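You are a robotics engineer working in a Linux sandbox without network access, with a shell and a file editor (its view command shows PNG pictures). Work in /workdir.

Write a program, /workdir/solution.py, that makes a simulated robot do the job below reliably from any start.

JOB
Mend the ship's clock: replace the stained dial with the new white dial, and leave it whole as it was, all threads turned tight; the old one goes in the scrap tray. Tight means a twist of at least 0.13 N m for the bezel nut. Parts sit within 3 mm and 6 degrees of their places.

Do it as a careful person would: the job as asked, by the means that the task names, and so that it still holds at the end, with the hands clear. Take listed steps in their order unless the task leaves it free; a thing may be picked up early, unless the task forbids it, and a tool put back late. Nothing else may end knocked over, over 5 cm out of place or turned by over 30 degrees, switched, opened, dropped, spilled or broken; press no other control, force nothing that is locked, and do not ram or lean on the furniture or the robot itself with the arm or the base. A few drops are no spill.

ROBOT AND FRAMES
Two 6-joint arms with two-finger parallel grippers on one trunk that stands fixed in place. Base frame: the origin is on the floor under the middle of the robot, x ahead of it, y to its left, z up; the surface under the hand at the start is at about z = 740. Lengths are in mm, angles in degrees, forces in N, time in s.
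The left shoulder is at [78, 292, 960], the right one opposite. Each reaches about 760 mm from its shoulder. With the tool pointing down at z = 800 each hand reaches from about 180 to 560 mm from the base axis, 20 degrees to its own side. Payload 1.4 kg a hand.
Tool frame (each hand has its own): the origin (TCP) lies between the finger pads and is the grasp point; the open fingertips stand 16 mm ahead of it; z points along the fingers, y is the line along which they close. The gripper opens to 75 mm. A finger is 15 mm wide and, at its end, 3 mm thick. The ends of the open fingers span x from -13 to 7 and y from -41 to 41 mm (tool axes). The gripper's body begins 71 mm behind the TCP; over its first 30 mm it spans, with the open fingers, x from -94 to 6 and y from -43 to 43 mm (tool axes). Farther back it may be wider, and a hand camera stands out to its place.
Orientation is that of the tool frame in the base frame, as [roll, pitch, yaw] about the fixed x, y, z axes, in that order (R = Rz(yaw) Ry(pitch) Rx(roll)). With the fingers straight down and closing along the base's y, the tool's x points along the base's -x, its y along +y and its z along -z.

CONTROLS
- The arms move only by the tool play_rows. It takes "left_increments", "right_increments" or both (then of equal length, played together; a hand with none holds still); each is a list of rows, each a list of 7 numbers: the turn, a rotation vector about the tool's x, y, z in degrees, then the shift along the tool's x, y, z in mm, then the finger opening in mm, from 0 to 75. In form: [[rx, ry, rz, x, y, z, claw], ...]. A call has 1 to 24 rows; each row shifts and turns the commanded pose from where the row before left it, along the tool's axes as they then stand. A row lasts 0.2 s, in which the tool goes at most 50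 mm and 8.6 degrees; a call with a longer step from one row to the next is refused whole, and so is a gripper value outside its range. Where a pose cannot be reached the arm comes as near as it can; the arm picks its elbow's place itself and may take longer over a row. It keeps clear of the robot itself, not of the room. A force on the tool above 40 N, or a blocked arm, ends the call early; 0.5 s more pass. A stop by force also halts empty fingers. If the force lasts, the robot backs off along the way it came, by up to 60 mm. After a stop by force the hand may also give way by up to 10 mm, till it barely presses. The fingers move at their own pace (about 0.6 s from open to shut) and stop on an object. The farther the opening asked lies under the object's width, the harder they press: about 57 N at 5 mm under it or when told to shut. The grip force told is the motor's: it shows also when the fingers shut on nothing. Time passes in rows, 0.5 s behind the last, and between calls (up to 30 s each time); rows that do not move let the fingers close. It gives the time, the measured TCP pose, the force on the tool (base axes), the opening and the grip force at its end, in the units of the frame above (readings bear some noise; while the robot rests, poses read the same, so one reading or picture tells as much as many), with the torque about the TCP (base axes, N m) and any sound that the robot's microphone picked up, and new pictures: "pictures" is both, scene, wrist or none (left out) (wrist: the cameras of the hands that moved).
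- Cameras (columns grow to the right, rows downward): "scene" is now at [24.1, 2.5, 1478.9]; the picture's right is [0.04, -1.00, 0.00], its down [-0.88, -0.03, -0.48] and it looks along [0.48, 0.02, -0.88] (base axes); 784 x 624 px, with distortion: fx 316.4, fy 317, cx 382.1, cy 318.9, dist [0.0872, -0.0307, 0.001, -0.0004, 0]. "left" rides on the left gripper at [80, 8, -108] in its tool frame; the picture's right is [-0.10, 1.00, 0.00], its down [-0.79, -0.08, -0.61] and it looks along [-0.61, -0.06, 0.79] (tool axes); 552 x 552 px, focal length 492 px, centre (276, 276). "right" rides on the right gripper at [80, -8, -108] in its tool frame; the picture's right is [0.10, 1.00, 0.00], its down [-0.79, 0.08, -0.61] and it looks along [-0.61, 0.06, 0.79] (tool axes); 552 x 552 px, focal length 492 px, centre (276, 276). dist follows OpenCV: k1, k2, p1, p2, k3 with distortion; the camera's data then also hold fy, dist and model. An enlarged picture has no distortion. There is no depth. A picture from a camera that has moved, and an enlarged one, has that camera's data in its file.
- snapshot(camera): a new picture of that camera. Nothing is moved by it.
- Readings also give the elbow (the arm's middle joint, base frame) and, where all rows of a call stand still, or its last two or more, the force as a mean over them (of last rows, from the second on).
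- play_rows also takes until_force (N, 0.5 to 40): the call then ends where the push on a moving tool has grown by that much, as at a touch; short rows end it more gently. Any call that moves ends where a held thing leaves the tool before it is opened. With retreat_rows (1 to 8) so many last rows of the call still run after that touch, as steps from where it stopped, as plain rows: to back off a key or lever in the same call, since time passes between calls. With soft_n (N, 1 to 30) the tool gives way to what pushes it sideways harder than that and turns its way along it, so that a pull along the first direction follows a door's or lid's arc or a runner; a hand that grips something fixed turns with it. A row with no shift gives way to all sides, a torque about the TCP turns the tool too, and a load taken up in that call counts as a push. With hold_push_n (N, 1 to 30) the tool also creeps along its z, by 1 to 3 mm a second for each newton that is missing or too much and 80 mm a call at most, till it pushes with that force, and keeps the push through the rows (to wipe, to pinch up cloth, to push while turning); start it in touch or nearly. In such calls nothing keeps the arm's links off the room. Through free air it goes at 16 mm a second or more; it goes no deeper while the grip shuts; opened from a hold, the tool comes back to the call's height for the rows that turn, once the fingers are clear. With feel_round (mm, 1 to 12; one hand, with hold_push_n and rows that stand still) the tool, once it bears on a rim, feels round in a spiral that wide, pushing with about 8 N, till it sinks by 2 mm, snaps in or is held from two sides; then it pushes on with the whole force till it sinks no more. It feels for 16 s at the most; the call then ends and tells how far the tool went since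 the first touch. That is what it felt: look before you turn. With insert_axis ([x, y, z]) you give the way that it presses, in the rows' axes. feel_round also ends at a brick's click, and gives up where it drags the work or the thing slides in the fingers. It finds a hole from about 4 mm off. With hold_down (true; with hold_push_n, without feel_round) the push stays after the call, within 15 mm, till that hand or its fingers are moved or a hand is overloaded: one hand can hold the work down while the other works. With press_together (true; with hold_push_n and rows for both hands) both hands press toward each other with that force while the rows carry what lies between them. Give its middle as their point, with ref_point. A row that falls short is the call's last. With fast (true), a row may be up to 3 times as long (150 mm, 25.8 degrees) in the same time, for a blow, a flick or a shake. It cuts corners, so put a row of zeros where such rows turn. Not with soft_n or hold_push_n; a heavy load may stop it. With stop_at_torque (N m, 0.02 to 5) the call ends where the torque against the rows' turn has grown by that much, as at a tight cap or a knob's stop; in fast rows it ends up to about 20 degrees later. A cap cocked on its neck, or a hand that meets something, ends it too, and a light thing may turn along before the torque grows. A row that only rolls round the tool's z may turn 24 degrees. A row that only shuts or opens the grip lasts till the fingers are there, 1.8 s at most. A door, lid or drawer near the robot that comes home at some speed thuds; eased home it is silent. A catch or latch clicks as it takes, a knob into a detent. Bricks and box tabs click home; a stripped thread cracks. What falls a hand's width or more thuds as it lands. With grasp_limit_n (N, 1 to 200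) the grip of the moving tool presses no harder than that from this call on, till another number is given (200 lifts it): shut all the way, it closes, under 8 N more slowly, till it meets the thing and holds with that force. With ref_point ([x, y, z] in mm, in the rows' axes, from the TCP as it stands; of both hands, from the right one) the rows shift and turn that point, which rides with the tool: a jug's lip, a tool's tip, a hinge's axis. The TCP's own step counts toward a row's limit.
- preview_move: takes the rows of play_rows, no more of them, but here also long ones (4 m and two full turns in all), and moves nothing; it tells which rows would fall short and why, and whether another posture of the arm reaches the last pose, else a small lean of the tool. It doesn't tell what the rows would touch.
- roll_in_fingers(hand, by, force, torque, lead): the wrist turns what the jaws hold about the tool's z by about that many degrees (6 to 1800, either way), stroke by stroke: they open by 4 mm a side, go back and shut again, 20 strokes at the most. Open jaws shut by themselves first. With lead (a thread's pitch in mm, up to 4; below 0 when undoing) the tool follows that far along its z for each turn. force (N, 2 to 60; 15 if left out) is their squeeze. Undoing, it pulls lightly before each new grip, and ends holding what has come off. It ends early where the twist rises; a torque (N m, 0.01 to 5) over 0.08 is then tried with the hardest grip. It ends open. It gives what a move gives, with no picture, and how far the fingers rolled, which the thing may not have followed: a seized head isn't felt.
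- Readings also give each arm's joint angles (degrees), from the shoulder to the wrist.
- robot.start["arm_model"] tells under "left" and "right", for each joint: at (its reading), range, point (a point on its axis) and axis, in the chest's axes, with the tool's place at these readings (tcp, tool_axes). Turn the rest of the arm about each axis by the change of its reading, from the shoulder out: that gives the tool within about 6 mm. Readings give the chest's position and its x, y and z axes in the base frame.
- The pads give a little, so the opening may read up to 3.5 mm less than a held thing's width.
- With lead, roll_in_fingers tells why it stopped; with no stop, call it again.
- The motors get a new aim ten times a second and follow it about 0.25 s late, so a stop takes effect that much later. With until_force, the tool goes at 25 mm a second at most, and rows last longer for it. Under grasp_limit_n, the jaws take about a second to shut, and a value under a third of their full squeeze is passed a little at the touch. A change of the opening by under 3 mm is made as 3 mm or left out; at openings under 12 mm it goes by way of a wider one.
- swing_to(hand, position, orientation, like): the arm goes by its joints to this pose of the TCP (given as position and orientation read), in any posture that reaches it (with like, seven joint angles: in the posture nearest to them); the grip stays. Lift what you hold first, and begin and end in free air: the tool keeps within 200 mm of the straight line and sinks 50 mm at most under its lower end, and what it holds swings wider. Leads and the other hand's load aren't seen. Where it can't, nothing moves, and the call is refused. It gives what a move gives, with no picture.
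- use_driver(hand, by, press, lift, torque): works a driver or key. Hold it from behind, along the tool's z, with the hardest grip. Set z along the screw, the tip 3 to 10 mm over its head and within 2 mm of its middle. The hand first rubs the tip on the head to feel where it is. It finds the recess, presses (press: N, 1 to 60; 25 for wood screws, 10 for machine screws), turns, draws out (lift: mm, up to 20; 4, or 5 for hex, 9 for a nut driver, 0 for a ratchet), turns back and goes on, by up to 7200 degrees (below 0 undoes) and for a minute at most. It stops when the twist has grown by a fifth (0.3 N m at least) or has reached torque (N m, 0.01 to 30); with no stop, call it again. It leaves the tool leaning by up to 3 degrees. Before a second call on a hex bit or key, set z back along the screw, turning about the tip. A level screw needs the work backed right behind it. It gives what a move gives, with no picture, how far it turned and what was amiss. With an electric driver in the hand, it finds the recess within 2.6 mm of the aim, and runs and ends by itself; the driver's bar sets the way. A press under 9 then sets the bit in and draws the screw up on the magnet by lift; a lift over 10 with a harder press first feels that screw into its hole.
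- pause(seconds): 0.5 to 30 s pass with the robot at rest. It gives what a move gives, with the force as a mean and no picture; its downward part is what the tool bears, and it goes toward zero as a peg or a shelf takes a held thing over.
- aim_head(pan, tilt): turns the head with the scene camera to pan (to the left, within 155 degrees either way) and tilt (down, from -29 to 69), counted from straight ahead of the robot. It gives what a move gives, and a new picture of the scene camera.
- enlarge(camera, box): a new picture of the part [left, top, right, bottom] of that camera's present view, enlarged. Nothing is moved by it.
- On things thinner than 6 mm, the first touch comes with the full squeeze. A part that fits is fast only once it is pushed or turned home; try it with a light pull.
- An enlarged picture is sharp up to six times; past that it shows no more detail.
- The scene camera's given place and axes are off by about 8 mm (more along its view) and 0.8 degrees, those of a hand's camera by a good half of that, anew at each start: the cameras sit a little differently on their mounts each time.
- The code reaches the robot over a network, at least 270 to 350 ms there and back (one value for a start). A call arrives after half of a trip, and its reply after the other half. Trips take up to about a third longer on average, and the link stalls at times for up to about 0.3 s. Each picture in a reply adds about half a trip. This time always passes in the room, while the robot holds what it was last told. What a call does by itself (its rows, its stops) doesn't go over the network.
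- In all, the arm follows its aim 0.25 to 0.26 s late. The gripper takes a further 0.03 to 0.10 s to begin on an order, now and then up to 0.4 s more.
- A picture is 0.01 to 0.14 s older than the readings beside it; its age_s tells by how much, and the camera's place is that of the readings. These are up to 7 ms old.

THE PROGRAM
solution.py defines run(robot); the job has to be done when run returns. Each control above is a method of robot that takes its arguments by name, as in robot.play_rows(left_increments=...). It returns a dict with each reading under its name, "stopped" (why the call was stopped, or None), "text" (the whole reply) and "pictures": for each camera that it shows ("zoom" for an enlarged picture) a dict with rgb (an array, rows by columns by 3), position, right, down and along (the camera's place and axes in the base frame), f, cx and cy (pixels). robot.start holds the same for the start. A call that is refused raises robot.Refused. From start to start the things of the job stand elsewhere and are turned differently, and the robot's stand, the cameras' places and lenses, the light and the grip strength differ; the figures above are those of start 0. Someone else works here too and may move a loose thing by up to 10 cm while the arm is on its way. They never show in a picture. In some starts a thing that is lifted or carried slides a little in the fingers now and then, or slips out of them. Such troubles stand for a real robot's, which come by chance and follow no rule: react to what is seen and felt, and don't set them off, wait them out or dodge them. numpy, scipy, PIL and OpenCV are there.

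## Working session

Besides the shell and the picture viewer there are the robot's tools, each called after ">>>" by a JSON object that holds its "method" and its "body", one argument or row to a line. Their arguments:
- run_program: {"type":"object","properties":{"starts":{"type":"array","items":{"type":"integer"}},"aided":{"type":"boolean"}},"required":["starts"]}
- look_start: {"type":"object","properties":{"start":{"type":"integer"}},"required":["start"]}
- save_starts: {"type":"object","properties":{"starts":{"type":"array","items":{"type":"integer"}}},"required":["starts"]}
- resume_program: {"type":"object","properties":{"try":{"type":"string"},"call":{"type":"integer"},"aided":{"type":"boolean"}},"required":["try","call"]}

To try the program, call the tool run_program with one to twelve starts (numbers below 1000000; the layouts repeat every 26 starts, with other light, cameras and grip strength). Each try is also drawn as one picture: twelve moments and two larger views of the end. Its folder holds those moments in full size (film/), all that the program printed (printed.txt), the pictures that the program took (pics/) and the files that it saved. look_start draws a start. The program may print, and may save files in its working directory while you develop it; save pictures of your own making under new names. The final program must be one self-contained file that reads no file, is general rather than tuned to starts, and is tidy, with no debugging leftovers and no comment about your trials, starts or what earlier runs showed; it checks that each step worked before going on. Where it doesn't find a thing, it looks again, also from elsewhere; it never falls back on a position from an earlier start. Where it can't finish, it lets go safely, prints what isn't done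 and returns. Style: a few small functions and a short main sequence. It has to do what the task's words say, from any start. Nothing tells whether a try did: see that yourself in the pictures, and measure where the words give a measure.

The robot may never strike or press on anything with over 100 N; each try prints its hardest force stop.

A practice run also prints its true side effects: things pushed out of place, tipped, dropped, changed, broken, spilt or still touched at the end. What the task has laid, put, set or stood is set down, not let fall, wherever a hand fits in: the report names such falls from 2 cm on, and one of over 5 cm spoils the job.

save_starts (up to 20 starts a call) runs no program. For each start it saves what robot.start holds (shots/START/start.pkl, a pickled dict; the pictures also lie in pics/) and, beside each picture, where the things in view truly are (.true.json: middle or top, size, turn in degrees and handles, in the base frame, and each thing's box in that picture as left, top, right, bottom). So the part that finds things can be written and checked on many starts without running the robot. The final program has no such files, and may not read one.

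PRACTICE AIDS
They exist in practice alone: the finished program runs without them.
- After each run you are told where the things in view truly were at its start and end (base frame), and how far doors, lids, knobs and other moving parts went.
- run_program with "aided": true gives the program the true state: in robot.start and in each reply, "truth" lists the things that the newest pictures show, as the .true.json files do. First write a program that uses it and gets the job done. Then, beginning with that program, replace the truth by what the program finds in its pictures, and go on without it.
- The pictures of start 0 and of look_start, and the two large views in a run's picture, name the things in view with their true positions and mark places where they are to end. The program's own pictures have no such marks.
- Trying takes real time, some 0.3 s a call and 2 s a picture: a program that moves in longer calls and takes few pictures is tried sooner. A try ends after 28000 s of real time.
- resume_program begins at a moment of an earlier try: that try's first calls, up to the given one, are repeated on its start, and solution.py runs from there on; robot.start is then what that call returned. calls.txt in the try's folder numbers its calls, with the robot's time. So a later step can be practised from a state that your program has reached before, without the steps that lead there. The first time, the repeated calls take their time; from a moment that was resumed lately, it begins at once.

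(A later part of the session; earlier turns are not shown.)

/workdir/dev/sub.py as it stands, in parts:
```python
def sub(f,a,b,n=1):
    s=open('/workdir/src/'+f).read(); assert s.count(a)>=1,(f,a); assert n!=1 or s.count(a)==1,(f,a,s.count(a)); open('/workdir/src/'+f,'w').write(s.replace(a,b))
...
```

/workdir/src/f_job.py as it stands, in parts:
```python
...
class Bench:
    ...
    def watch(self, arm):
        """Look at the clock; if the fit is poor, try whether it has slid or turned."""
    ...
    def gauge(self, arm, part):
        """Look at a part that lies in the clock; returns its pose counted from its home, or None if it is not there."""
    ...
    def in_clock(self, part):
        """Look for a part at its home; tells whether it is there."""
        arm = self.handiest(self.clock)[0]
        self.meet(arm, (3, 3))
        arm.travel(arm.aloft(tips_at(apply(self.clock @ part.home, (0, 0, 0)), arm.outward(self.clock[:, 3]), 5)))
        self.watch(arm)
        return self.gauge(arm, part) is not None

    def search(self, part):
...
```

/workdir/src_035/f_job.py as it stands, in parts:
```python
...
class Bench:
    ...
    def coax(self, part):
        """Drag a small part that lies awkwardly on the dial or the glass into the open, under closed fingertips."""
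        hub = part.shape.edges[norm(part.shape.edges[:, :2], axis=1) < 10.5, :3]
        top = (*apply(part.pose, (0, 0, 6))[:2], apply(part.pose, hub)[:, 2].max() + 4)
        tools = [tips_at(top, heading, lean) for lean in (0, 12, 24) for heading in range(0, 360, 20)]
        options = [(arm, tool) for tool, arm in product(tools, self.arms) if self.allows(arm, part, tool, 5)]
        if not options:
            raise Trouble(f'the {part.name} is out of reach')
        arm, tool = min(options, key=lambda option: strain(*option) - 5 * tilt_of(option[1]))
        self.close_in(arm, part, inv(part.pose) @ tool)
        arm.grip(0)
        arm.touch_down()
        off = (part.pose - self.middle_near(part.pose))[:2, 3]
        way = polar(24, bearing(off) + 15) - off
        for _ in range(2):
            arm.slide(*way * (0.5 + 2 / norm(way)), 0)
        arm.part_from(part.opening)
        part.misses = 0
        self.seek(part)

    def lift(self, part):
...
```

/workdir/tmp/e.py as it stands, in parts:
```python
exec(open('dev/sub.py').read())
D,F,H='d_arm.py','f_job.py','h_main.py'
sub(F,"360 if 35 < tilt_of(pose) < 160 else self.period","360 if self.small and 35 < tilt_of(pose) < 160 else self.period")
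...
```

```bash
cd /workdir && cat src/d_arm.py
```

```text
# ---------------------------------------------------------------- an arm

JOINTS = [0, 1, 3, 4, 5, 6]
STRETCHED = 31  # with the elbow straighter than this, friction reads as a large force
PLAY = 0.15  # the first joint trails its motor by up to this angle
STIFFNESS = np.array([1400, 1400, 1400, 175, 175, 175])  # of the joints, in N mm a degree
SAFE = TABLE + 140  # with the fingertips this high, they and their load clear everything
SHELF = (165, 868)  # the robot keeps its hands out of the space behind this x and under this z
BULK = np.array([(x, y, z) for y in (-46, 46) for x, z in [(7, 16), (7, -90), *np.linspace((-7, 0), (-94, -71), 15), (-7, 16)]]
                + [(90, 0, -75), (115, 0, -100)])

# Swings of the wrist's three joints, row by row. The spiral leaves them free of their friction;
# a rosette sweeps a held part to and fro over its place.
STILL = np.zeros((5, 3))
SPIRAL = [(*polar(size, 50 * k), 0.7 * size * np.sin(1.4 * k)) for k, size in enumerate([*np.linspace(1.1, 0.35, 14), 0, 0])]
ROSETTES = [[(*polar(size * np.sin(k * np.pi / 3), 17 * k), 0.8 * np.sin(1.4 * k)) for k in range(24)] + SPIRAL for size in (1.2, 1.7)]


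class Arm:
    """One arm, moved in true poses: its readings are corrected by joint offsets that come from pictures."""

    def __init__(self, robot, side):
        self.robot, self.side = robot, side
        model, chest = robot.start['arm_model'][side], frame(robot.start['chest position'])
        chest[:3, :3] = np.array(robot.start['chest axes']).T
        self.zero, self.limits = np.array(model['at'])[JOINTS], np.array(model['range'])[JOINTS]
        self.pivots = apply(chest, model['point'])[JOINTS]
        self.axes = np.array([chest[:3, :3] @ model['axis'][j] / norm(model['axis'][j]) for j in JOINTS])
        self.tool = chest @ frame(model['tcp'], Rotation.from_matrix(np.array(model['tool_axes']).T).as_rotvec(degrees=True))
        self.base = self.pivots[0, :2]
        self.offset, self.way, self.lag, self.q, self.claw = np.zeros(6), np.zeros(6), 0.0, self.zero, 75.0
        self.heard, self.adrift = '', False  # adrift: the aim is only roughly what the robot takes it to be
        self.note(robot.start)
        self.aim, self.rows = self.read, []
        self.lens = View(robot.start['pictures'][side])
        self.mount = inv(self.read) @ self.lens.camera

    def forward(self, q):
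        return self.chain(q)[0]

    def chain(self, q, point=(0, 0, 0)):
        """The tool's pose, and how a degree of each joint shifts a point in its frame (mm) and turns it (quarter degrees)."""
        T, axes, pivots = np.eye(4), [], []
        for axis, pivot, angle in zip(self.axes, self.pivots, q - self.zero):
            axes.append(T[:3, :3] @ axis)
            pivots.append(apply(T, pivot))
            step = frame(turn=axis * angle)
            step[:3, 3] = pivot - step[:3, :3] @ pivot
            T = T @ step
        T = T @ self.tool
        return T, np.vstack([np.radians(np.cross(axes, apply(T, point) - pivots)).T, 4 * np.array(axes).T])

    def outward(self, point):
        return bearing(point[:2] - self.base)

    def inverse(self, T, q=None):
        """The joint angles for a pose, and how far they miss it."""
        if q is None:
            q = np.array([self.outward(T[:, 3]) * self.axes[0, 2], 35, 85, 55, 90, 0])
            q[5] = wrap(heading_of(T) - heading_of(self.forward(q))) * np.sign(self.axes[5, 2])
        for _ in range(20):
            now, J = self.chain(q)
            miss = np.r_[T[:3, 3] - now[:3, 3], 4 * unframe(T @ inv(now))[3:]]
            if norm(miss) < 0.01:
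                break
            step = np.linalg.solve(J.T @ J + 0.01 * np.eye(6), J.T @ miss)
            q = q + step * min(1, 15 / abs(step).max())
        return q, norm(miss)

    def room(self, T):
        """What is left at this pose, in degrees to a joint's end or mm to the robot's body; below 0 it is out of reach."""
        reach = norm(T[:2, 3] - self.base)
        if reach > 640:
            return -99
        q, miss = self.inverse(T)
        q = q - self.offset
        joints = min((q - self.limits[:, 0]).min(), (self.limits[:, 1] - q).min(), (q[2] - STRETCHED) / 1.5)
        shelf = (apply(self.forward(q), BULK)[:, [0, 2]] - SHELF).max(1).min()
        return -miss if miss > 0.5 else min(joints, shelf, reach - 180)

    def note(self, reply):
        self.reply, self.width = reply, reply[self.side + '_width']
        self.heard += ''.join(line for line in reply['text'].splitlines() if line.startswith('heard'))
        turn = Rotation.from_euler('xyz', reply[self.side + '_orientation'], degrees=True)
        self.read = frame(reply[self.side + '_position'], turn.as_rotvec(degrees=True))
        q = self.inverse(self.read, np.array(reply[self.side + '_joint angles'])[JOINTS])[0]
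        self.lag, self.q = np.clip(self.lag + self.q[0] - q[0], -PLAY, PLAY), q

    def pose(self, change=0):
        return self.forward(self.q + self.offset + [self.lag, 0, 0, 0, 0, 0] + change)

    def aimed(self):
        return self.inverse(self.aim)[0]

    def queue(self, q1, shares, straight=True):
        """Add rows from the present aim to these joint angles, one for each share of the way."""
        q0, a, b = self.aimed(), self.aim[:3, 3], self.forward(q1)[:3, 3]
        for share in shares:
            T = self.forward(q0 + (q1 - q0) * share)
            if straight:
                T[:3, 3] = a + (b - a) * share
            step = unframe(inv(self.aim) @ T).tolist()
            self.rows.append([*step[3:], *step[:3], float(self.claw)])
            self.aim = T
        self.way = np.where(abs(q1 - q0) > 0.04, np.sign(q1 - q0), self.way)

    def toward(self, T, speed=40.0, turn=8.0, straight=True):
        """Add rows to a true pose, of at most speed mm and turn degrees each."""
        q0, q1 = self.aimed(), self.inverse(T)[0] - self.offset
        poses = [self.forward(q0 + (q1 - q0) * k / 4) for k in range(5)]
        steps = np.array([unframe(inv(a) @ b) for a, b in zip(poses, poses[1:])])
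        count = int(4 * max(norm(steps[:, :3], axis=1).max() / speed, norm(steps[:, 3:], axis=1).max() / turn)) + 1
        self.queue(q1, np.arange(1, count + 1) / count, straight)

    def along(self, poses):
        """Add a row for each true pose."""
        for T in poses:
            self.queue(self.inverse(T)[0] - self.offset, [1])

    def weave(self, swings, step=np.zeros(6)):
        """Add rows in which the joints go on by step while the wrist swings."""
        q = self.aimed()
        for share, swing in zip(np.sin(np.linspace(0, np.pi / 2, len(swings) + 1))[1:], swings):
            self.queue(q + share * step + (0, 0, 0, *swing), [1])
        self.way = np.where(abs(step) > 0.04, np.sign(step), self.way)

    def wait(self, count=1, claw=None):
        self.claw = self.claw if claw is None else claw
        self.rows += [[0, 0, 0, 0, 0, 0, float(self.claw)]] * count

    def take_back(self, rows):
        for row in reversed(rows):
            self.aim = self.aim @ inv(frame(row[3:6], row[:3]))

    def play(self, **options):
        """Play the rows that have been added; tells whether they all ran."""
        rows, self.rows = self.rows, []
        for first in range(0, len(rows), 24):
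            try:
                self.note(self.robot.play_rows(**{self.side + '_increments': rows[first:first + 24]}, **options))
            except self.robot.Refused as refusal:
                self.take_back(rows[first:])
                raise Trouble(refusal) from None
            stopped, short = self.reply['stopped'], re.search(r'out of reach.*?row (\d+)', self.reply['text'])
            if stopped or (short and self.adrift):
                self.aim = self.read
            elif short:
                last = first + int(short[1]) - 1
                self.take_back([np.divide(rows[last], 2), *rows[last + 1:]])
            if stopped or short:
                self.adrift = not stopped
                return False
        return True

    def agree(self):
        """In free air: tell the robot the aim outright."""
        turn = Rotation.from_matrix(self.aim[:3, :3]).as_euler('xyz', degrees=True)
        try:
            self.note(self.robot.swing_to(hand=self.side, position=self.aim[:3, 3].tolist(), orientation=turn.tolist(),
                                          like=self.reply[self.side + '_joint angles']))
        except self.robot.Refused as refusal:
            raise Trouble(refusal) from None
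        self.adrift = False

    def go(self, **options):
        if not self.play(**options):
            raise Trouble(self.reply['stopped'] or 'a pose was out of reach')

    def move(self, T, speed=25.0):
        self.toward(T, speed)
        self.wait()
        self.go()

    def slide(self, height):
        """Move the aim straight up or down, slowly; tells whether it has got there."""
        self.queue(self.inverse(up(height) @ self.aim)[0], [0.3, 0.7, 1, 1])
        return self.play()

    def push(self, force):
        """Wind up the joints so that the fingertips press straight down by so many newtons more; tells whether they do."""
        levers = np.degrees(self.chain(self.q + self.offset, (0, 0, TIP))[1][2])
        self.queue(self.aimed() - force * levers / STIFFNESS, [0.3, 0.7, 1, 1], straight=False)
        return self.play()

    def touch_down(self):
        """Sink till the fingertips stand on something; returns its height."""
        for _ in range(3):
            before = self.pose()[2, 3]
            self.slide(-6)
            if before - self.pose()[2, 3] < 3:
                break
        return apply(self.pose(), FINGER_HULLS[0])[:, 2].min()

    def aloft(self, T):
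        """T raised to the safe height, and drawn in as far as the arm's reach asks."""
        T = up(max(0, SAFE - apply(T, (0, 0, TIP))[2])) @ T
        inward = flat(*polar(-8, self.outward(T[:, 3])), 0)
        return next((far for far in (np.linalg.matrix_power(inward, k) @ T for k in range(16)) if self.room(far) > 2), T)

    def travel(self, T):
        """Up, across and down to T."""
        self.toward(self.aloft(self.forward(self.aimed() + self.offset)), 30)
        self.toward(self.aloft(T), straight=False)
        self.move(T, 30)

    def ease(self, T, point=(0, 0, TIP), swings=STILL):
        """A short, slow step that brings a point of the tool to its place at T.

        Friction would swallow the order of a big joint that turns back, so these only go on as they last went.
        A swinging wrist has no such friction, and takes over the first joint's small steps.
        """
        now, J = self.pose(), self.chain(self.q + self.offset, point)[1]
        miss = np.r_[apply(T, point) - apply(now, point), 4 * unframe(T @ inv(now))[3:]]
        weight = np.array([5, 5, 1, 0.4, 0.4, 0.6])
        way = self.way * [1, 1, 1, swings is STILL, 0, 0] * (norm(miss[:2]) < 5)
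        J[:, 0] *= swings is STILL or norm(miss[:2]) > 3
        bounds = np.where(way > 0, 0, -np.inf), np.where(way < 0, 0, np.inf)
        step = lsq_linear(J * weight[:, None], miss * weight, bounds, 'bvls').x
        self.weave(swings, step / max(1, abs(step).max() / 8))
        self.go()

    def line_up(self, T):
        """Ease to T till the fingertips are close to it sideways."""
        for _ in range(3):
            if norm(apply(T - self.pose(), (0, 0, TIP))[:2]) > 3.5:
                self.ease(T)

    def grip(self, claw, **options):
        self.wait(2, claw)
        self.go(**options)
        return self.width

    def part_from(self, opening):
        """Take the pressure off, open and rise."""
        self.toward(up(-2) @ self.pose(), 6)
        self.wait(2)
        self.grip(opening)
        self.move(up(20) @ self.pose(), 8)

    def look(self, point=None, size=0):
        """A new picture; with a point, an enlarged one of size mm around it."""
        if point is None:
            view = View(self.robot.snapshot(camera=self.side)['pictures'][self.side])
        else:
            point, full = apply(inv(self.pose() @ self.mount), point), len(self.lens.rgb)
            side = int(np.clip(max(size, 70) * self.lens.f / point[2], full / 5, full))
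            left, top = np.clip(self.lens.pixels(point) - side / 2, 0, full - side).astype(int).tolist()
            view = View(self.robot.enlarge(camera=self.side, box=[left, top, left + side, top + side])['pictures']['zoom'])
        margin = int(2 + 2 * view.f / self.lens.f)
        for sign in (-1, 1):
            for hull in FINGER_HULLS:
                view.cover(apply(inv(self.mount), (hull + [0, self.width / 2, 0]) * [1, sign, 1]), margin)
        view.cover(apply(inv(self.mount), PALM), margin)
        return view

    def find_mount(self):
        """Measure how the camera sits on the hand from the outline of the fingers."""
        view = View(self.robot.snapshot(camera=self.side)['pictures'][self.side])
        given = inv(view.camera) @ self.read
        quality, x = locate(view, fingers(self.width), lambda x: frame(x[:3], x[3:]) @ given, [6, 6, 8, 0.4, 0.4, 0.4], 12,
                            [(0, 0, z) for z in range(-16, 17, 4)], 2)
        self.mount = inv(frame(x[:3], x[3:]) @ given)
        return quality

    def sight(self, view, shape, place, loose=(0.3, 0.2), drift=0.3, span=6, variants=((),), tries=1):
        """Fit a thing that lies level near place (give or take loose: mm, degrees), and the joint offsets with it.

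        Returns the fit's quality, the thing's pose and the offsets.
        """
        def moved(x):
            return place @ flat(x[1], x[2], 0, x[0])
        quality, x = locate(view, shape, lambda x: inv(self.pose(x[3:]) @ self.mount) @ moved(x),
                            [loose[1], loose[0], loose[0]] + [drift] * 6, span, variants, tries)
        return quality, moved(x), self.offset + x[3:]

    def find(self, view, part, guess, loose, span, turns, heights=(0,), tilts=(0,)):
        """Fit a part near guess, give or take loose: mm sideways, mm in height, degrees of tilt and degrees of turn.

        Returns the fit's quality and the part's pose.
        """
        def moved(x):
            turn, lie = flat(0, 0, 0, x[0]), attitude(guess)
            return frame(guess[:3, 3] + x[1:4], (*x[4:], 0)) @ (turn @ lie if part.small else lie @ turn)
        eye = inv(self.pose() @ self.mount)
        quality, x = locate(view, part.shape, lambda x: eye @ moved(x), np.array(loose)[[3, 0, 0, 1, 2, 2]], span,
                            list(product(turns, [0], [0], heights, tilts, tilts)), 4)
        return quality, moved(x)
```

```bash
cd /workdir && python - <<'E'
exec(open('dev/sub.py').read())
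sub('f_job.py','''        """Look for a part at its home; tells whether it is there."""''','''        """Look for a part at its home, twice if need be; tells whether it is there."""''')
sub('f_job.py','''        self.watch(arm)
        return self.gauge(arm, part) is not None
''','''        for _ in range(2):
            self.watch(arm)
            if self.gauge(arm, part) is not None:
                return True
        return False
''')
E
cat src/[a-y]_*.py > solution.py && python -c "import ast;ast.parse(open('solution.py').read())" && python -m pyflakes solution.py; cp solution.py solution_final_048.py; rm -rf src_048; cp -r src src_048; diff solution_final_040.py solution.py
```

```text
883c883
<                 view.cover(rim, 8)
---
>                 view.cover(rim, 35 if other in self.nuts and span > 25 else 8)
947c947,948
<         usual = usual[0] * (self.in_sight(arm.pose() @ arm.mount, part, usual[1]) > 0.4), usual[1]
---
>         printed = part.small and self.table.hit_by(usual[1][None, :3, 3])  # a leaflet shows such parts too
>         usual = usual[0] * (not printed and self.in_sight(arm.pose() @ arm.mount, part, usual[1]) > 0.4), usual[1]
1009c1010
<         """Look for a part at its home; tells whether it is there."""
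---
>         """Look for a part at its home, twice if need be; tells whether it is there."""
1013,1014c1014,1018
<         self.watch(arm)
<         return self.gauge(arm, part) is not None
---
>         for _ in range(2):
>             self.watch(arm)
>             if self.gauge(arm, part) is not None:
>                 return True
>         return False
1334,1337c1338,1344
<     def level(self):
<         """Aim higher or lower from now on, if the hand has left its height."""
<         miss = apply(self.tool(0, -self.sag) - self.arm.pose(), (0, 0, TIP))[2]
<         self.sag = np.clip(self.sag + 0.5 * miss, -8, 8)
---
>     def keep_on(self, heading):
>         """After a stroke: make up for the hand's sag; if a finger has passed outside the nut, come down round it anew."""
>         miss = apply(self.tool(0, -self.sag) - self.arm.pose(), (0, 0, TIP))
>         self.sag = np.clip(self.sag + 0.5 * miss[2], -8, 8)
>         if norm(miss[:2]) > 12:
>             self.arm.part_from(self.nut.opening)
>             self.approach(heading)
1389c1396
<             self.level()
---
>             self.keep_on(self.ends[0])
1402c1409
<             self.level()
---
>             self.keep_on(self.ends[1])
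python3.13: No module named pyflakes
```

>>> {"method": "run_program", "body": {
  "starts": [190,191,192,193,194,195,196,197,198,199,200,201]
}}

```text
start 190: the program ran to its end; ended at 1518 s after 599 calls; force stops 0; side effects: none; picture: runs/048_start190/film.png
truly, at the start (base frame, mm): clock case middle [373.0, 98.0, 783.0], turned -56.0 degrees; white dial middle [345.0, 285.0, 745.0], turned 19.0 degrees; glazed bezel middle [360.0, 89.0, 800.0], turned -56.0 degrees; hour hand middle [368.0, 105.0, 792.0], turned -56.0 degrees; minute hand middle [382.0, 87.0, 800.0], turned -56.0 degrees; bezel nut middle [432.0, 63.0, 822.0], turned -56.0 degrees; bezel nut middle [364.0, 166.0, 822.0], turned -56.0 degrees; bezel nut middle [309.0, 55.0, 822.0], turned -56.0 degrees; stained dial middle [370.0, 96.0, 789.0], turned -56.0 degrees; scrap tray top [430.0, -182.0, 744.0], turned -90.0 degrees; scrap tray middle [430.0, -182.0, 748.0], turned -90.0 degrees; ship clock leaflet middle [655.0, 151.0, 873.0], turned -78.0 degrees; red lock knob middle [288.0, 522.0, 746.0], turned -90.0 degrees
truly, at the end (base frame, mm): clock case middle [373.0, 97.0, 783.0], turned -56.0 degrees; white dial middle [370.0, 95.0, 789.0], turned -57.0 degrees; glazed bezel middle [360.0, 89.0, 800.0], turned -56.0 degrees; hour hand middle [368.0, 105.0, 792.0], turned -57.0 degrees; minute hand middle [383.0, 86.0, 800.0], turned -56.0 degrees; bezel nut middle [432.0, 63.0, 822.0], turned 136.0 degrees; bezel nut middle [364.0, 165.0, 822.0], turned 110.0 degrees; bezel nut middle [309.0, 55.0, 822.0], turned 85.0 degrees; stained dial middle [424.0, -183.0, 749.0], turned -35.0 degrees; scrap tray top [430.0, -182.0, 744.0], turned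 -90.0 degrees; red lock knob middle [288.0, 522.0, 746.0], turned -90.0 degrees; steel clamp nut middle [230.0, 522.0, 747.0], turned -90.0 degrees; rest saddle middle [366.0, 524.0, 759.0], turned -90.0 degrees; tailstock middle [458.0, 519.0, 780.0], turned -90.0 degrees; tail runner middle [300.0, 632.0, 766.0], turned -90.0 degrees; scrap tray middle [430.0, -182.0, 748.0], turned -90.0 degrees
install: the hour hand is not in its place
The clock is mended.

start 191: the program ran to its end; ended at 1367 s after 547 calls; force stops 0; side effects: none; picture: runs/048_start191/film.png
truly, at the start (base frame, mm): clock case middle [407.0, 48.0, 783.0], turned -48.0 degrees; white dial middle [389.0, 374.0, 745.0], turned 149.0 degrees; glazed bezel middle [395.0, 38.0, 800.0], turned -48.0 degrees; hour hand middle [401.0, 54.0, 792.0], turned -48.0 degrees; minute hand middle [418.0, 38.0, 800.0], turned -48.0 degrees; bezel nut middle [470.0, 22.0, 822.0], turned -48.0 degrees; bezel nut middle [388.0, 114.0, 822.0], turned -48.0 degrees; bezel nut middle [350.0, -3.0, 822.0], turned -48.0 degrees; stained dial middle [404.0, 45.0, 789.0], turned -48.0 degrees; scrap tray top [430.0, -182.0, 744.0], turned -90.0 degrees; scrap tray middle [430.0, -182.0, 748.0], turned -90.0 degrees; ship clock leaflet middle [693.0, -6.0, 873.0], turned -97.0 degrees
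truly, at the end (base frame, mm): clock case middle [406.0, 48.0, 783.0], turned -48.0 degrees; white dial middle [404.0, 46.0, 789.0], turned -48.0 degrees; glazed bezel middle [395.0, 38.0, 800.0], turned -47.0 degrees; hour hand middle [401.0, 54.0, 792.0], turned -49.0 degrees; minute hand middle [418.0, 39.0, 800.0], turned -48.0 degrees; bezel nut middle [470.0, 23.0, 822.0], turned 86.0 degrees; bezel nut middle [387.0, 114.0, 822.0], turned 128.0 degrees; bezel nut middle [350.0, -3.0, 822.0], turned 111.0 degrees; stained dial middle [438.0, -180.0, 749.0], turned -33.0 degrees; scrap tray top [430.0, -182.0, 744.0], turned -90.0 degrees; red lock knob middle [288.0, 522.0, 746.0], turned -90.0 degrees; steel clamp nut middle [230.0, 522.0, 747.0], turned -90.0 degrees; rest saddle middle [366.0, 524.0, 759.0], turned -90.0 degrees; tailstock middle [458.0, 519.0, 780.0], turned -90.0 degrees; tail runner middle [300.0, 632.0, 766.0], turned -90.0 degrees; scrap tray middle [430.0, -182.0, 748.0], turned -90.0 degrees
take_off: stopped in row 11 (left hand): the held thing left the tool; the commanded pose is now the measured one
The clock is mended.

start 192: the program ran to its end; ended at 1890 s after 740 calls; force stops 0; side effects: none; picture: runs/048_start192/film.png
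truly, at the start (base frame, mm): clock case middle [367.0, 73.0, 783.0], turned -91.0 degrees; white dial middle [581.0, 212.0, 745.0], turned -98.0 degrees; glazed bezel middle [352.0, 73.0, 800.0], turned -91.0 degrees; hour hand middle [367.0, 82.0, 792.0], turned -91.0 degrees; minute hand middle [369.0, 58.0, 800.0], turned -91.0 degrees; bezel nut middle [396.0, 11.0, 822.0], turned -91.0 degrees; bezel nut middle [398.0, 134.0, 822.0], turned -91.0 degrees; bezel nut middle [290.0, 74.0, 822.0], turned -91.0 degrees; stained dial middle [363.0, 73.0, 789.0], turned -91.0 degrees; scrap tray middle [480.0, -232.0, 748.0], turned -90.0 degrees; steel clamp nut middle [280.0, 472.0, 747.0], turned -90.0 degrees; red lock knob middle [338.0, 472.0, 746.0], turned -90.0 degrees; rest saddle middle [417.0, 474.0, 759.0], turned -90.0 degrees; tailstock middle [508.0, 469.0, 780.0], turned -90.0 degrees
truly, at the end (base frame, mm): clock case middle [366.0, 74.0, 783.0], turned -91.0 degrees; white dial middle [362.0, 74.0, 789.0], turned -91.0 degrees; glazed bezel middle [351.0, 74.0, 800.0], turned -91.0 degrees; hour hand middle [366.0, 82.0, 792.0], turned -91.0 degrees; minute hand middle [368.0, 59.0, 800.0], turned -90.0 degrees; bezel nut middle [394.0, 12.0, 822.0], turned 76.0 degrees; bezel nut middle [397.0, 135.0, 822.0], turned 82.0 degrees; bezel nut middle [289.0, 75.0, 822.0], turned 64.0 degrees; stained dial middle [483.0, -233.0, 749.0], turned -76.0 degrees; scrap tray top [480.0, -232.0, 744.0], turned -90.0 degrees; steel clamp nut middle [280.0, 472.0, 747.0], turned -90.0 degrees; red lock knob middle [338.0, 472.0, 746.0], turned -90.0 degrees; rest saddle middle [417.0, 474.0, 759.0], turned -90.0 degrees; tail runner middle [350.0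, 582.0, 766.0], turned -90.0 degrees; tailstock middle [508.0, 469.0, 780.0], turned -90.0 degrees; scrap tray middle [480.0, -232.0, 748.0], turned -90.0 degrees
install: the white dial is not in its place
install: the clock is not in its place
install: the bezel does not go home
The clock is mended.

start 193: the program ran to its end; ended at 1444 s after 569 calls; force stops 0; side effects: none; picture: runs/048_start193/film.png
truly, at the start (base frame, mm): clock case middle [319.0, 55.0, 783.0], turned -63.0 degrees; white dial middle [438.0, 275.0, 745.0], turned -23.0 degrees; glazed bezel middle [305.0, 48.0, 800.0], turned -63.0 degrees; hour hand middle [315.0, 63.0, 792.0], turned -63.0 degrees; minute hand middle [327.0, 43.0, 800.0], turned -63.0 degrees; bezel nut middle [373.0, 14.0, 822.0], turned -63.0 degrees; bezel nut middle [318.0, 124.0, 822.0], turned -63.0 degrees; bezel nut middle [250.0, 21.0, 822.0], turned -63.0 degrees; stained dial middle [315.0, 54.0, 789.0], turned -63.0 degrees; scrap tray middle [430.0, -182.0, 748.0], turned -90.0 degrees; ship clock leaflet middle [703.0, 135.0, 873.0], turned -94.0 degrees
truly, at the end (base frame, mm): clock case middle [318.0, 56.0, 783.0], turned -63.0 degrees; white dial middle [315.0, 54.0, 789.0], turned -63.0 degrees; glazed bezel middle [305.0, 49.0, 800.0], turned -63.0 degrees; hour hand middle [314.0, 64.0, 792.0], turned -63.0 degrees; minute hand middle [327.0, 44.0, 800.0], turned -61.0 degrees; bezel nut middle [372.0, 15.0, 822.0], turned 84.0 degrees; bezel nut middle [317.0, 124.0, 822.0], turned 107.0 degrees; bezel nut middle [250.0, 21.0, 822.0], turned 126.0 degrees; stained dial middle [430.0, -177.0, 749.0], turned -110.0 degrees; scrap tray top [430.0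, -182.0, 744.0], turned -90.0 degrees; red lock knob middle [288.0, 522.0, 746.0], turned -90.0 degrees; steel clamp nut middle [230.0, 522.0, 747.0], turned -90.0 degrees; rest saddle middle [366.0, 524.0, 759.0], turned -90.0 degrees; tail runner middle [300.0, 632.0, 766.0], turned -90.0 degrees; tailstock middle [458.0, 519.0, 780.0], turned -90.0 degrees; scrap tray middle [430.0, -182.0, 748.0], turned -90.0 degrees
The clock is mended.

start 194: the program ran to its end; ended at 2495 s after 963 calls; force stops 0; side effects: none; picture: runs/048_start194/film.png
truly, at the start (base frame, mm): clock case middle [440.0, 74.0, 783.0], turned -71.0 degrees; white dial middle [562.0, 251.0, 745.0], turned -4.0 degrees; glazed bezel middle [425.0, 69.0, 800.0], turned -71.0 degrees; hour hand middle [437.0, 82.0, 792.0], turned -71.0 degrees; minute hand middle [446.0, 61.0, 800.0], turned -71.0 degrees; bezel nut middle [488.0, 26.0, 822.0], turned -71.0 degrees; bezel nut middle [448.0, 142.0, 822.0], turned -71.0 degrees; bezel nut middle [367.0, 49.0, 822.0], turned -71.0 degrees; stained dial middle [436.0, 73.0, 789.0], turned -71.0 degrees; scrap tray top [530.0, -182.0, 744.0], turned -90.0 degrees; scrap tray middle [530.0, -182.0, 748.0], turned -90.0 degrees; steel clamp nut middle [330.0, 522.0, 747.0], turned -90.0 degrees; red lock knob middle [388.0, 522.0, 746.0], turned -90.0 degrees
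truly, at the end (base frame, mm): clock case middle [440.0, 74.0, 783.0], turned -70.0 degrees; white dial middle [436.0, 73.0, 789.0], turned -69.0 degrees; glazed bezel middle [392.0, 283.0, 756.0], turned -140.0 degrees; hour hand middle [437.0, 82.0, 792.0], turned -71.0 degrees; minute hand middle [447.0, 62.0, 800.0], turned -67.0 degrees; bezel nut middle [351.0, -18.0, 746.0], turned 90.0 degrees; bezel nut middle [331.0, 141.0, 746.0], turned 161.0 degrees; bezel nut middle [323.0, 25.0, 746.0], turned 68.0 degrees; stained dial middle [557.0, -171.0, 756.0], turned -100.0 degrees; scrap tray top [530.0, -182.0, 744.0], turned -90.0 degrees; steel clamp nut middle [330.0, 522.0, 747.0], turned -90.0 degrees; red lock knob middle [388.0, 522.0, 746.0], turned -90.0 degrees; rest saddle middle [467.0, 524.0, 759.0], turned -90.0 degrees; tail runner middle [400.0, 632.0, 766.0], turned -90.0 degrees; tailstock middle [558.0, 519.0, 780.0], turned -90.0 degrees; scrap tray middle [530.0, -182.0, 748.0], turned -90.0 degrees
take_off: the bezel does not come up
install: the bezel does not go home
install: the bezel does not go home
install: the bezel does not go home
install: the bezel does not come up
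install: the bezel does not come up
install: stopped in row 4 (left hand): the held thing left the tool; the commanded pose is now the measured one
install: the bezel does not go home
install has failed for the bezel. Not done: install (bezel), screw_on (bezel nut), screw_on (bezel nut), screw_on (bezel nut)

start 195: the program ran to its end; ended at 1574 s after 600 calls; force stops 0; side effects: none; picture: runs/048_start195/film.png
truly, at the start (base frame, mm): clock case middle [452.0, 47.0, 783.0], turned -89.0 degrees; white dial middle [395.0, 257.0, 745.0], turned 110.0 degrees; glazed bezel middle [437.0, 47.0, 800.0], turned -89.0 degrees; hour hand middle [452.0, 56.0, 792.0], turned -89.0 degrees; minute hand middle [455.0, 32.0, 800.0], turned -89.0 degrees; bezel nut middle [484.0, -14.0, 822.0], turned -89.0 degrees; bezel nut middle [481.0, 109.0, 822.0], turned -89.0 degrees; bezel nut middle [376.0, 45.0, 822.0], turned -89.0 degrees; stained dial middle [449.0, 47.0, 789.0], turned -89.0 degrees; scrap tray top [430.0, -182.0, 744.0], turned -90.0 degrees; scrap tray middle [430.0, -182.0, 748.0], turned -90.0 degrees; ship clock leaflet middle [671.0, 48.0, 873.0], turned -94.0 degrees; red lock knob middle [288.0, 522.0, 746.0], turned -90.0 degrees; steel clamp nut middle [230.0, 522.0, 747.0], turned -90.0 degrees; rest saddle middle [367.0, 524.0, 759.0], turned -90.0 degrees
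truly, at the end (base frame, mm): clock case middle [452.0, 44.0, 783.0], turned -91.0 degrees; white dial middle [448.0, 45.0, 789.0], turned -92.0 degrees; glazed bezel middle [437.0, 45.0, 800.0], turned -92.0 degrees; hour hand middle [452.0, 53.0, 792.0], turned -91.0 degrees; minute hand middle [454.0, 30.0, 800.0], turned -88.0 degrees; bezel nut middle [481.0, -18.0, 822.0], turned -105.0 degrees; bezel nut middle [483.0, 105.0, 822.0], turned 142.0 degrees; bezel nut middle [375.0, 46.0, 822.0], turned -122.0 degrees; stained dial middle [421.0, -181.0, 749.0], turned -44.0 degrees; scrap tray top [430.0, -182.0, 744.0], turned -90.0 degrees; red lock knob middle [288.0, 522.0, 746.0], turned -90.0 degrees; steel clamp nut middle [230.0, 522.0, 747.0], turned -90.0 degrees; rest saddle middle [367.0, 524.0, 759.0], turned -90.0 degrees; tailstock middle [458.0, 519.0, 780.0], turned -90.0 degrees; tail runner middle [300.0, 632.0, 766.0], turned -90.0 degrees; scrap tray middle [430.0, -182.0, 748.0], turned -90.0 degrees
unscrew: stopped in row 7 (right hand): the held thing left the tool; the commanded pose is now the measured one
take_off: the bezel does not come up
The clock is mended.

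start 196: the program ran to its end; ended at 1946 s after 880 calls; force stops 0; side effects: none; picture: runs/048_start196/film.png
truly, at the start (base frame, mm): clock case middle [269.0, 45.0, 783.0], turned -61.0 degrees; white dial middle [496.0, 0.0, 745.0], turned 11.0 degrees; glazed bezel middle [256.0, 38.0, 800.0], turned -61.0 degrees; hour hand middle [265.0, 53.0, 792.0], turned -61.0 degrees; minute hand middle [278.0, 34.0, 800.0], turned -61.0 degrees; bezel nut middle [326.0, 6.0, 822.0], turned -61.0 degrees; bezel nut middle [266.0, 114.0, 822.0], turned -61.0 degrees; bezel nut middle [203.0, 8.0, 822.0], turned -61.0 degrees; stained dial middle [266.0, 44.0, 789.0], turned -61.0 degrees; scrap tray top [430.0, -182.0, 744.0], turned -90.0 degrees; scrap tray middle [430.0, -182.0, 748.0], turned -90.0 degrees; red lock knob middle [288.0, 522.0, 746.0], turned -90.0 degrees; rest saddle middle [366.0, 524.0, 759.0], turned -90.0 degrees; ship clock leaflet middle [694.0, -25.0, 873.0], turned -91.0 degrees; tailstock middle [458.0, 519.0, 780.0], turned -90.0 degrees
truly, at the end (base frame, mm): clock case middle [270.0, 45.0, 783.0], turned -61.0 degrees; white dial middle [267.0, 44.0, 789.0], turned -61.0 degrees; glazed bezel middle [401.0, 170.0, 756.0], turned -36.0 degrees; hour hand middle [267.0, 53.0, 792.0], turned -68.0 degrees; minute hand middle [344.0, 305.0, 744.0], turned -26.0 degrees; bezel nut middle [399.0, 49.0, 746.0], turned 125.0 degrees; bezel nut middle [314.0, -71.0, 746.0], turned 99.0 degrees; bezel nut middle [351.0, -49.0, 746.0], turned -38.0 degrees; stained dial middle [441.0, -178.0, 749.0], turned -68.0 degrees; scrap tray top [430.0, -182.0, 744.0], turned -90.0 degrees; steel clamp nut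 middle [230.0, 522.0, 747.0], turned -90.0 degrees; red lock knob middle [288.0, 522.0, 746.0], turned -90.0 degrees; rest saddle middle [366.0, 524.0, 759.0], turned -90.0 degrees; tail runner middle [300.0, 632.0, 766.0], turned -90.0 degrees; scrap tray middle [430.0, -182.0, 748.0], turned -90.0 degrees; tailstock middle [458.0, 519.0, 780.0], turned -90.0 degrees
install: the white dial is not in its place
install: the hour hand does not sit right
install: the hour hand does not sit right
install: the hour hand does not sit right
install: the hour hand does not sit right
install: the hour hand does not sit right
install: the hour hand does not sit right
install: the hour hand does not sit right
install has failed for the hour hand. Not done: install (hour hand), install (minute hand), install (bezel), screw_on (bezel nut), screw_on (bezel nut), screw_on (bezel nut)

start 197: the program ran to its end; ended at 1547 s after 585 calls; force stops 0; side effects: none; picture: runs/048_start197/film.png
truly, at the start (base frame, mm): clock case middle [321.0, 9.0, 783.0], turned -76.0 degrees; white dial middle [488.0, 315.0, 745.0], turned -94.0 degrees; glazed bezel middle [306.0, 6.0, 800.0], turned -76.0 degrees; hour hand middle [319.0, 18.0, 792.0], turned -76.0 degrees; minute hand middle [326.0, -4.0, 800.0], turned -76.0 degrees; bezel nut middle [365.0, -43.0, 822.0], turned -76.0 degrees; bezel nut middle [335.0, 76.0, 822.0], turned -76.0 degrees; bezel nut middle [247.0, -9.0, 822.0], turned -76.0 degrees; stained dial middle [317.0, 8.0, 789.0], turned -76.0 degrees; scrap tray top [430.0, -232.0, 744.0], turned -90.0 degrees; scrap tray middle [430.0, -232.0, 748.0], turned -90.0 degrees; ship clock leaflet middle [643.0, -110.0, 873.0], turned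 -93.0 degrees; red lock knob middle [288.0, 472.0, 746.0], turned -90.0 degrees; steel clamp nut middle [230.0, 472.0, 747.0], turned -90.0 degrees; rest saddle middle [367.0, 474.0, 759.0], turned -90.0 degrees; tailstock middle [458.0, 469.0, 780.0], turned -90.0 degrees
truly, at the end (base frame, mm): clock case middle [321.0, 9.0, 783.0], turned -76.0 degrees; white dial middle [318.0, 8.0, 789.0], turned -76.0 degrees; glazed bezel middle [307.0, 6.0, 800.0], turned -76.0 degrees; hour hand middle [319.0, 18.0, 792.0], turned -76.0 degrees; minute hand middle [327.0, -4.0, 800.0], turned -74.0 degrees; bezel nut middle [365.0, -43.0, 822.0], turned 40.0 degrees; bezel nut middle [336.0, 76.0, 822.0], turned 61.0 degrees; bezel nut middle [247.0, -9.0, 822.0], turned 101.0 degrees; stained dial middle [437.0, -237.0, 749.0], turned -120.0 degrees; scrap tray top [430.0, -232.0, 744.0], turned -90.0 degrees; red lock knob middle [288.0, 472.0, 746.0], turned -90.0 degrees; steel clamp nut middle [230.0, 472.0, 747.0], turned -90.0 degrees; rest saddle middle [367.0, 474.0, 759.0], turned -90.0 degrees; tail runner middle [300.0, 582.0, 766.0], turned -90.0 degrees; scrap tray middle [430.0, -232.0, 748.0], turned -90.0 degrees; tailstock middle [458.0, 469.0, 780.0], turned -90.0 degrees
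install: the hour hand is not in its place
The clock is mended.

start 198: the program ran to its end; ended at 1602 s after 614 calls; force stops 0; side effects: none; picture: runs/048_start198/film.png
truly, at the start (base frame, mm): clock case middle [494.0, 72.0, 783.0], turned -94.0 degrees; white dial middle [504.0, 300.0, 745.0], turned -66.0 degrees; glazed bezel middle [479.0, 73.0, 800.0], turned -94.0 degrees; hour hand middle [495.0, 80.0, 792.0], turned -94.0 degrees; minute hand middle [495.0, 57.0, 800.0], turned -94.0 degrees; bezel nut middle [520.0, 8.0, 822.0], turned -94.0 degrees; bezel nut middle [528.0, 131.0, 822.0], turned -94.0 degrees; bezel nut middle [418.0, 77.0, 822.0], turned -94.0 degrees; stained dial middle [490.0, 72.0, 789.0], turned -94.0 degrees; scrap tray top [530.0, -182.0, 744.0], turned -90.0 degrees; scrap tray middle [530.0, -182.0, 748.0], turned -90.0 degrees; steel clamp nut middle [330.0, 522.0, 747.0], turned -90.0 degrees
truly, at the end (base frame, mm): clock case middle [493.0, 72.0, 783.0], turned -94.0 degrees; white dial middle [489.0, 73.0, 789.0], turned -94.0 degrees; glazed bezel middle [478.0, 74.0, 800.0], turned -94.0 degrees; hour hand middle [494.0, 81.0, 792.0], turned -94.0 degrees; minute hand middle [495.0, 58.0, 800.0], turned -91.0 degrees; bezel nut middle [519.0, 9.0, 822.0], turned -60.0 degrees; bezel nut middle [528.0, 131.0, 822.0], turned 81.0 degrees; bezel nut middle [417.0, 78.0, 822.0], turned 64.0 degrees; stained dial middle [528.0, -187.0, 749.0], turned -138.0 degrees; scrap tray top [530.0, -182.0, 744.0], turned -90.0 degrees; steel clamp nut middle [330.0, 522.0, 747.0], turned -90.0 degrees; rest saddle middle [467.0, 524.0, 759.0], turned -90.0 degrees; tail runner middle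 [400.0, 632.0, 766.0], turned -90.0 degrees; tailstock middle [558.0, 519.0, 780.0], turned -90.0 degrees; scrap tray middle [530.0, -182.0, 748.0], turned -90.0 degrees; step chuck middle [400.0, 747.0, 766.0], turned -90.0 degrees
take_off: a pose was out of reach
The clock is mended.

start 199: the program ran to its end; ended at 1560 s after 579 calls; force stops 0; side effects: none; picture: runs/048_start199/film.png
truly, at the start (base frame, mm): clock case middle [489.0, 79.0, 783.0], turned -141.0 degrees; white dial middle [480.0, 331.0, 745.0], turned -134.0 degrees; glazed bezel middle [479.0, 91.0, 800.0], turned -141.0 degrees; minute hand middle [479.0, 68.0, 800.0], turned -141.0 degrees; bezel nut middle [459.0, 17.0, 822.0], turned -141.0 degrees; bezel nut middle [555.0, 94.0, 822.0], turned -141.0 degrees; bezel nut middle [441.0, 139.0, 822.0], turned -141.0 degrees; stained dial middle [486.0, 82.0, 789.0], turned -141.0 degrees; scrap tray top [530.0, -182.0, 744.0], turned -90.0 degrees; steel clamp nut middle [330.0, 522.0, 747.0], turned -90.0 degrees; red lock knob middle [388.0, 522.0, 746.0], turned -90.0 degrees; scrap tray middle [530.0, -182.0, 748.0], turned -90.0 degrees; rest saddle middle [467.0, 524.0, 759.0], turned -90.0 degrees; tailstock middle [558.0, 519.0, 780.0], turned -90.0 degrees
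truly, at the end (base frame, mm): clock case middle [488.0, 79.0, 783.0], turned -141.0 degrees; white dial middle [487.0, 82.0, 789.0], turned -142.0 degrees; glazed bezel middle [479.0, 91.0, 800.0], turned -141.0 degrees; hour hand middle [495.0, 84.0, 792.0], turned -143.0 degrees; minute hand middle [479.0, 68.0, 800.0], turned -141.0 degrees; bezel nut middle [460.0, 17.0, 822.0], turned 93.0 degrees; bezel nut middle [555.0, 94.0, 822.0], turned -103.0 degrees; bezel nut middle [440.0, 139.0, 822.0], turned 40.0 degrees; stained dial middle [544.0, -179.0, 749.0], turned -176.0 degrees; scrap tray top [530.0, -182.0, 744.0], turned -90.0 degrees; steel clamp nut middle [330.0, 522.0, 747.0], turned -90.0 degrees; red lock knob middle [388.0, 522.0, 746.0], turned -90.0 degrees; rest saddle middle [467.0, 524.0, 759.0], turned -90.0 degrees; tail runner middle [400.0, 632.0, 766.0], turned -90.0 degrees; tailstock middle [558.0, 519.0, 780.0], turned -90.0 degrees; scrap tray middle [530.0, -182.0, 748.0], turned -90.0 degrees
The clock is mended.

start 200: the program ran to its end; ended at 1590 s after 597 calls; force stops 0; side effects: none; picture: runs/048_start200/film.png
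truly, at the start (base frame, mm): clock case middle [434.0, 116.0, 783.0], turned -110.0 degrees; white dial middle [387.0, 320.0, 745.0], turned 74.0 degrees; glazed bezel middle [420.0, 121.0, 800.0], turned -110.0 degrees; hour hand middle [437.0, 124.0, 792.0], turned -110.0 degrees; minute hand middle [431.0, 101.0, 800.0], turned -110.0 degrees; bezel nut middle [441.0, 47.0, 822.0], turned -110.0 degrees; bezel nut middle [484.0, 163.0, 822.0], turned -110.0 degrees; bezel nut middle [362.0, 142.0, 822.0], turned -110.0 degrees; stained dial middle [431.0, 117.0, 789.0], turned -110.0 degrees; scrap tray top [480.0, -182.0, 744.0], turned -90.0 degrees; scrap tray middle [480.0, -182.0, 748.0], turned -90.0 degrees; steel clamp nut middle [280.0, 522.0, 747.0], turned -90.0 degrees; red lock knob middle [338.0, 522.0, 746.0], turned -90.0 degrees
truly, at the end (base frame, mm): clock case middle [434.0, 115.0, 783.0], turned -110.0 degrees; white dial middle [430.0, 117.0, 789.0], turned -110.0 degrees; glazed bezel middle [420.0, 121.0, 800.0], turned -110.0 degrees; hour hand middle [438.0, 123.0, 792.0], turned -113.0 degrees; minute hand middle [432.0, 101.0, 800.0], turned -108.0 degrees; bezel nut middle [441.0, 47.0, 822.0], turned 53.0 degrees; bezel nut middle [484.0, 163.0, 822.0], turned 19.0 degrees; bezel nut middle [362.0, 142.0, 822.0], turned 76.0 degrees; stained dial middle [491.0, -185.0, 749.0], turned -135.0 degrees; scrap tray top [480.0, -182.0, 744.0], turned -90.0 degrees; steel clamp nut middle [280.0, 522.0, 747.0], turned -90.0 degrees; red lock knob middle [338.0, 522.0, 746.0], turned -90.0 degrees; rest saddle middle [416.0, 524.0, 759.0], turned -90.0 degrees; tail runner middle [350.0, 632.0, 766.0], turned -90.0 degrees; tailstock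 middle [508.0, 519.0, 780.0], turned -90.0 degrees; scrap tray middle [480.0, -182.0, 748.0], turned -90.0 degrees
install: the hour hand is not in its place
The clock is mended.

start 201: the program ran to its end; ended at 2618 s after 1102 calls; force stops 0; side effects: none; picture: runs/048_start201/film.png
truly, at the start (base frame, mm): clock case middle [399.0, 22.0, 783.0], turned -122.0 degrees; white dial middle [564.0, 230.0, 745.0], turned 65.0 degrees; glazed bezel middle [386.0, 30.0, 800.0], turned -122.0 degrees; hour hand middle [404.0, 29.0, 792.0], turned -122.0 degrees; minute hand middle [393.0, 8.0, 800.0], turned -122.0 degrees; bezel nut middle [392.0, -46.0, 822.0], turned -122.0 degrees; bezel nut middle [457.0, 58.0, 822.0], turned -122.0 degrees; bezel nut middle [334.0, 62.0, 822.0], turned -122.0 degrees; stained dial middle [396.0, 24.0, 789.0], turned -122.0 degrees; scrap tray top [530.0, -182.0, 744.0], turned -90.0 degrees; scrap tray middle [530.0, -182.0, 748.0], turned -90.0 degrees; steel clamp nut middle [330.0, 522.0, 747.0], turned -90.0 degrees; red lock knob middle [388.0, 522.0, 746.0], turned -90.0 degrees
truly, at the end (base frame, mm): clock case middle [399.0, 22.0, 783.0], turned -122.0 degrees; white dial middle [396.0, 25.0, 789.0], turned -122.0 degrees; glazed bezel middle [566.0, 150.0, 756.0], turned -62.0 degrees; hour hand middle [403.0, 30.0, 792.0], turned -122.0 degrees; minute hand middle [393.0, 9.0, 800.0], turned -122.0 degrees; bezel nut middle [392.0, -97.0, 746.0], turned 14.0 degrees; bezel nut middle [399.0, -33.0, 790.0], turned -114.0 degrees; bezel nut middle [314.0, 107.0, 746.0], turned 140.0 degrees; stained dial middle [520.0, -190.0, 749.0], turned -130.0 degrees; scrap tray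 top [530.0, -182.0, 744.0], turned -90.0 degrees; steel clamp nut middle [330.0, 522.0, 747.0], turned -90.0 degrees; red lock knob middle [388.0, 522.0, 746.0], turned -90.0 degrees; rest saddle middle [467.0, 524.0, 759.0], turned -90.0 degrees; tail runner middle [400.0, 632.0, 766.0], turned -90.0 degrees; scrap tray middle [530.0, -182.0, 748.0], turned -90.0 degrees; tailstock middle [558.0, 519.0, 780.0], turned -90.0 degrees
scrap: the stained dial is not in its place
install: the clock is not in its place
install: the white dial is not in its place
install: the bezel does not go home
install: the bezel does not go home
install: a pose was out of reach
install: the bezel does not go home
install: stopped in row 4 (left hand): the held thing left the tool; the commanded pose is now the measured one
install: the bezel does not go home
install: the bezel does not go home
install has failed for the bezel. Not done: install (bezel), screw_on (bezel nut), screw_on (bezel nut), screw_on (bezel nut)
```

```bash
cd /workdir; cat pm.py; ls runs/048_start194 runs/048_start194/pics | head -30; ls runs/048_start194/pics | wc -l; ls dev; cat build.sh
```

```text
import sys, glob, cv2, numpy as np
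run, cols, size = sys.argv[1], int(sys.argv[2]), int(sys.argv[3])
ims=[]
for n in sys.argv[4:]:
    f=glob.glob(f'runs/{run}/pics/{int(n):03d}_*.png')[0]
    im=cv2.imread(f); s=size/max(im.shape[:2]); im=cv2.resize(im,None,fx=s,fy=s,interpolation=cv2.INTER_AREA)
    c=np.zeros((size,size,3),np.uint8); c[:im.shape[0],:im.shape[1]]=im[:size,:size]
    cv2.putText(c,n,(5,22),0,0.7,(0,0,255),2); ims.append(c)
while len(ims)%cols: ims.append(ims[0]*0)
cv2.imwrite('tmp/a.png',np.vstack([np.hstack(ims[r:r+cols]) for r in range(0,len(ims),cols)]))
runs/048_start194:
calls.txt
film
film.png
pics
printed.txt
solution.py

runs/048_start194/pics:
000_left.json
000_left.png
000_right.json
000_right.png
000_scene.json
000_scene.png
004_scene.json
004_scene.png
005_zoom.json
005_zoom.png
008_left.json
008_left.png
009_left.json
009_left.png
013_right.json
013_right.png
014_right.json
014_right.png
018_zoom.json
018_zoom.png
021_left.json
780
aim.py
base0.py
bias.py
blade.py
blue.py
blue2.py
blue3.py
cover.py
d108.py
d108b.py
d108c.py
d124.py
e1.py
e2.py
e3.py
f3.py
fake.py
fake2.py
fing0.py
fing1.py
fing2.py
fingm.py
flip0.py
geo1.py
hubs.py
joints.py
kin.py
kin1.py
lib.py
lows.py
moved.py
n1.py
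offline.py
pops.py
prys.py
refit.py
rel.py
roll.py
slides.py
slips.py
snaps.py
spot.py
spot2.py
spot_dbg.py
spy2.py
stiff.py
strokes.py
sub.py
t1.py
t2.py
t3.py
t4.py
t5.py
t6.py
t7.py
tail.py
thr.py
tray24.py
upt.py
vis.py
w1.py
x0.py
x1.py
x10.py
x11.py
x12.py
x13.py
x14.py
x2.py
x3.py
x4.py
x5.py
x6.py
x7.py
x8.py
x9.py
#!/bin/bash
cat src/[a-y]_*.py dev/tail.py "$@" > solution.py
```

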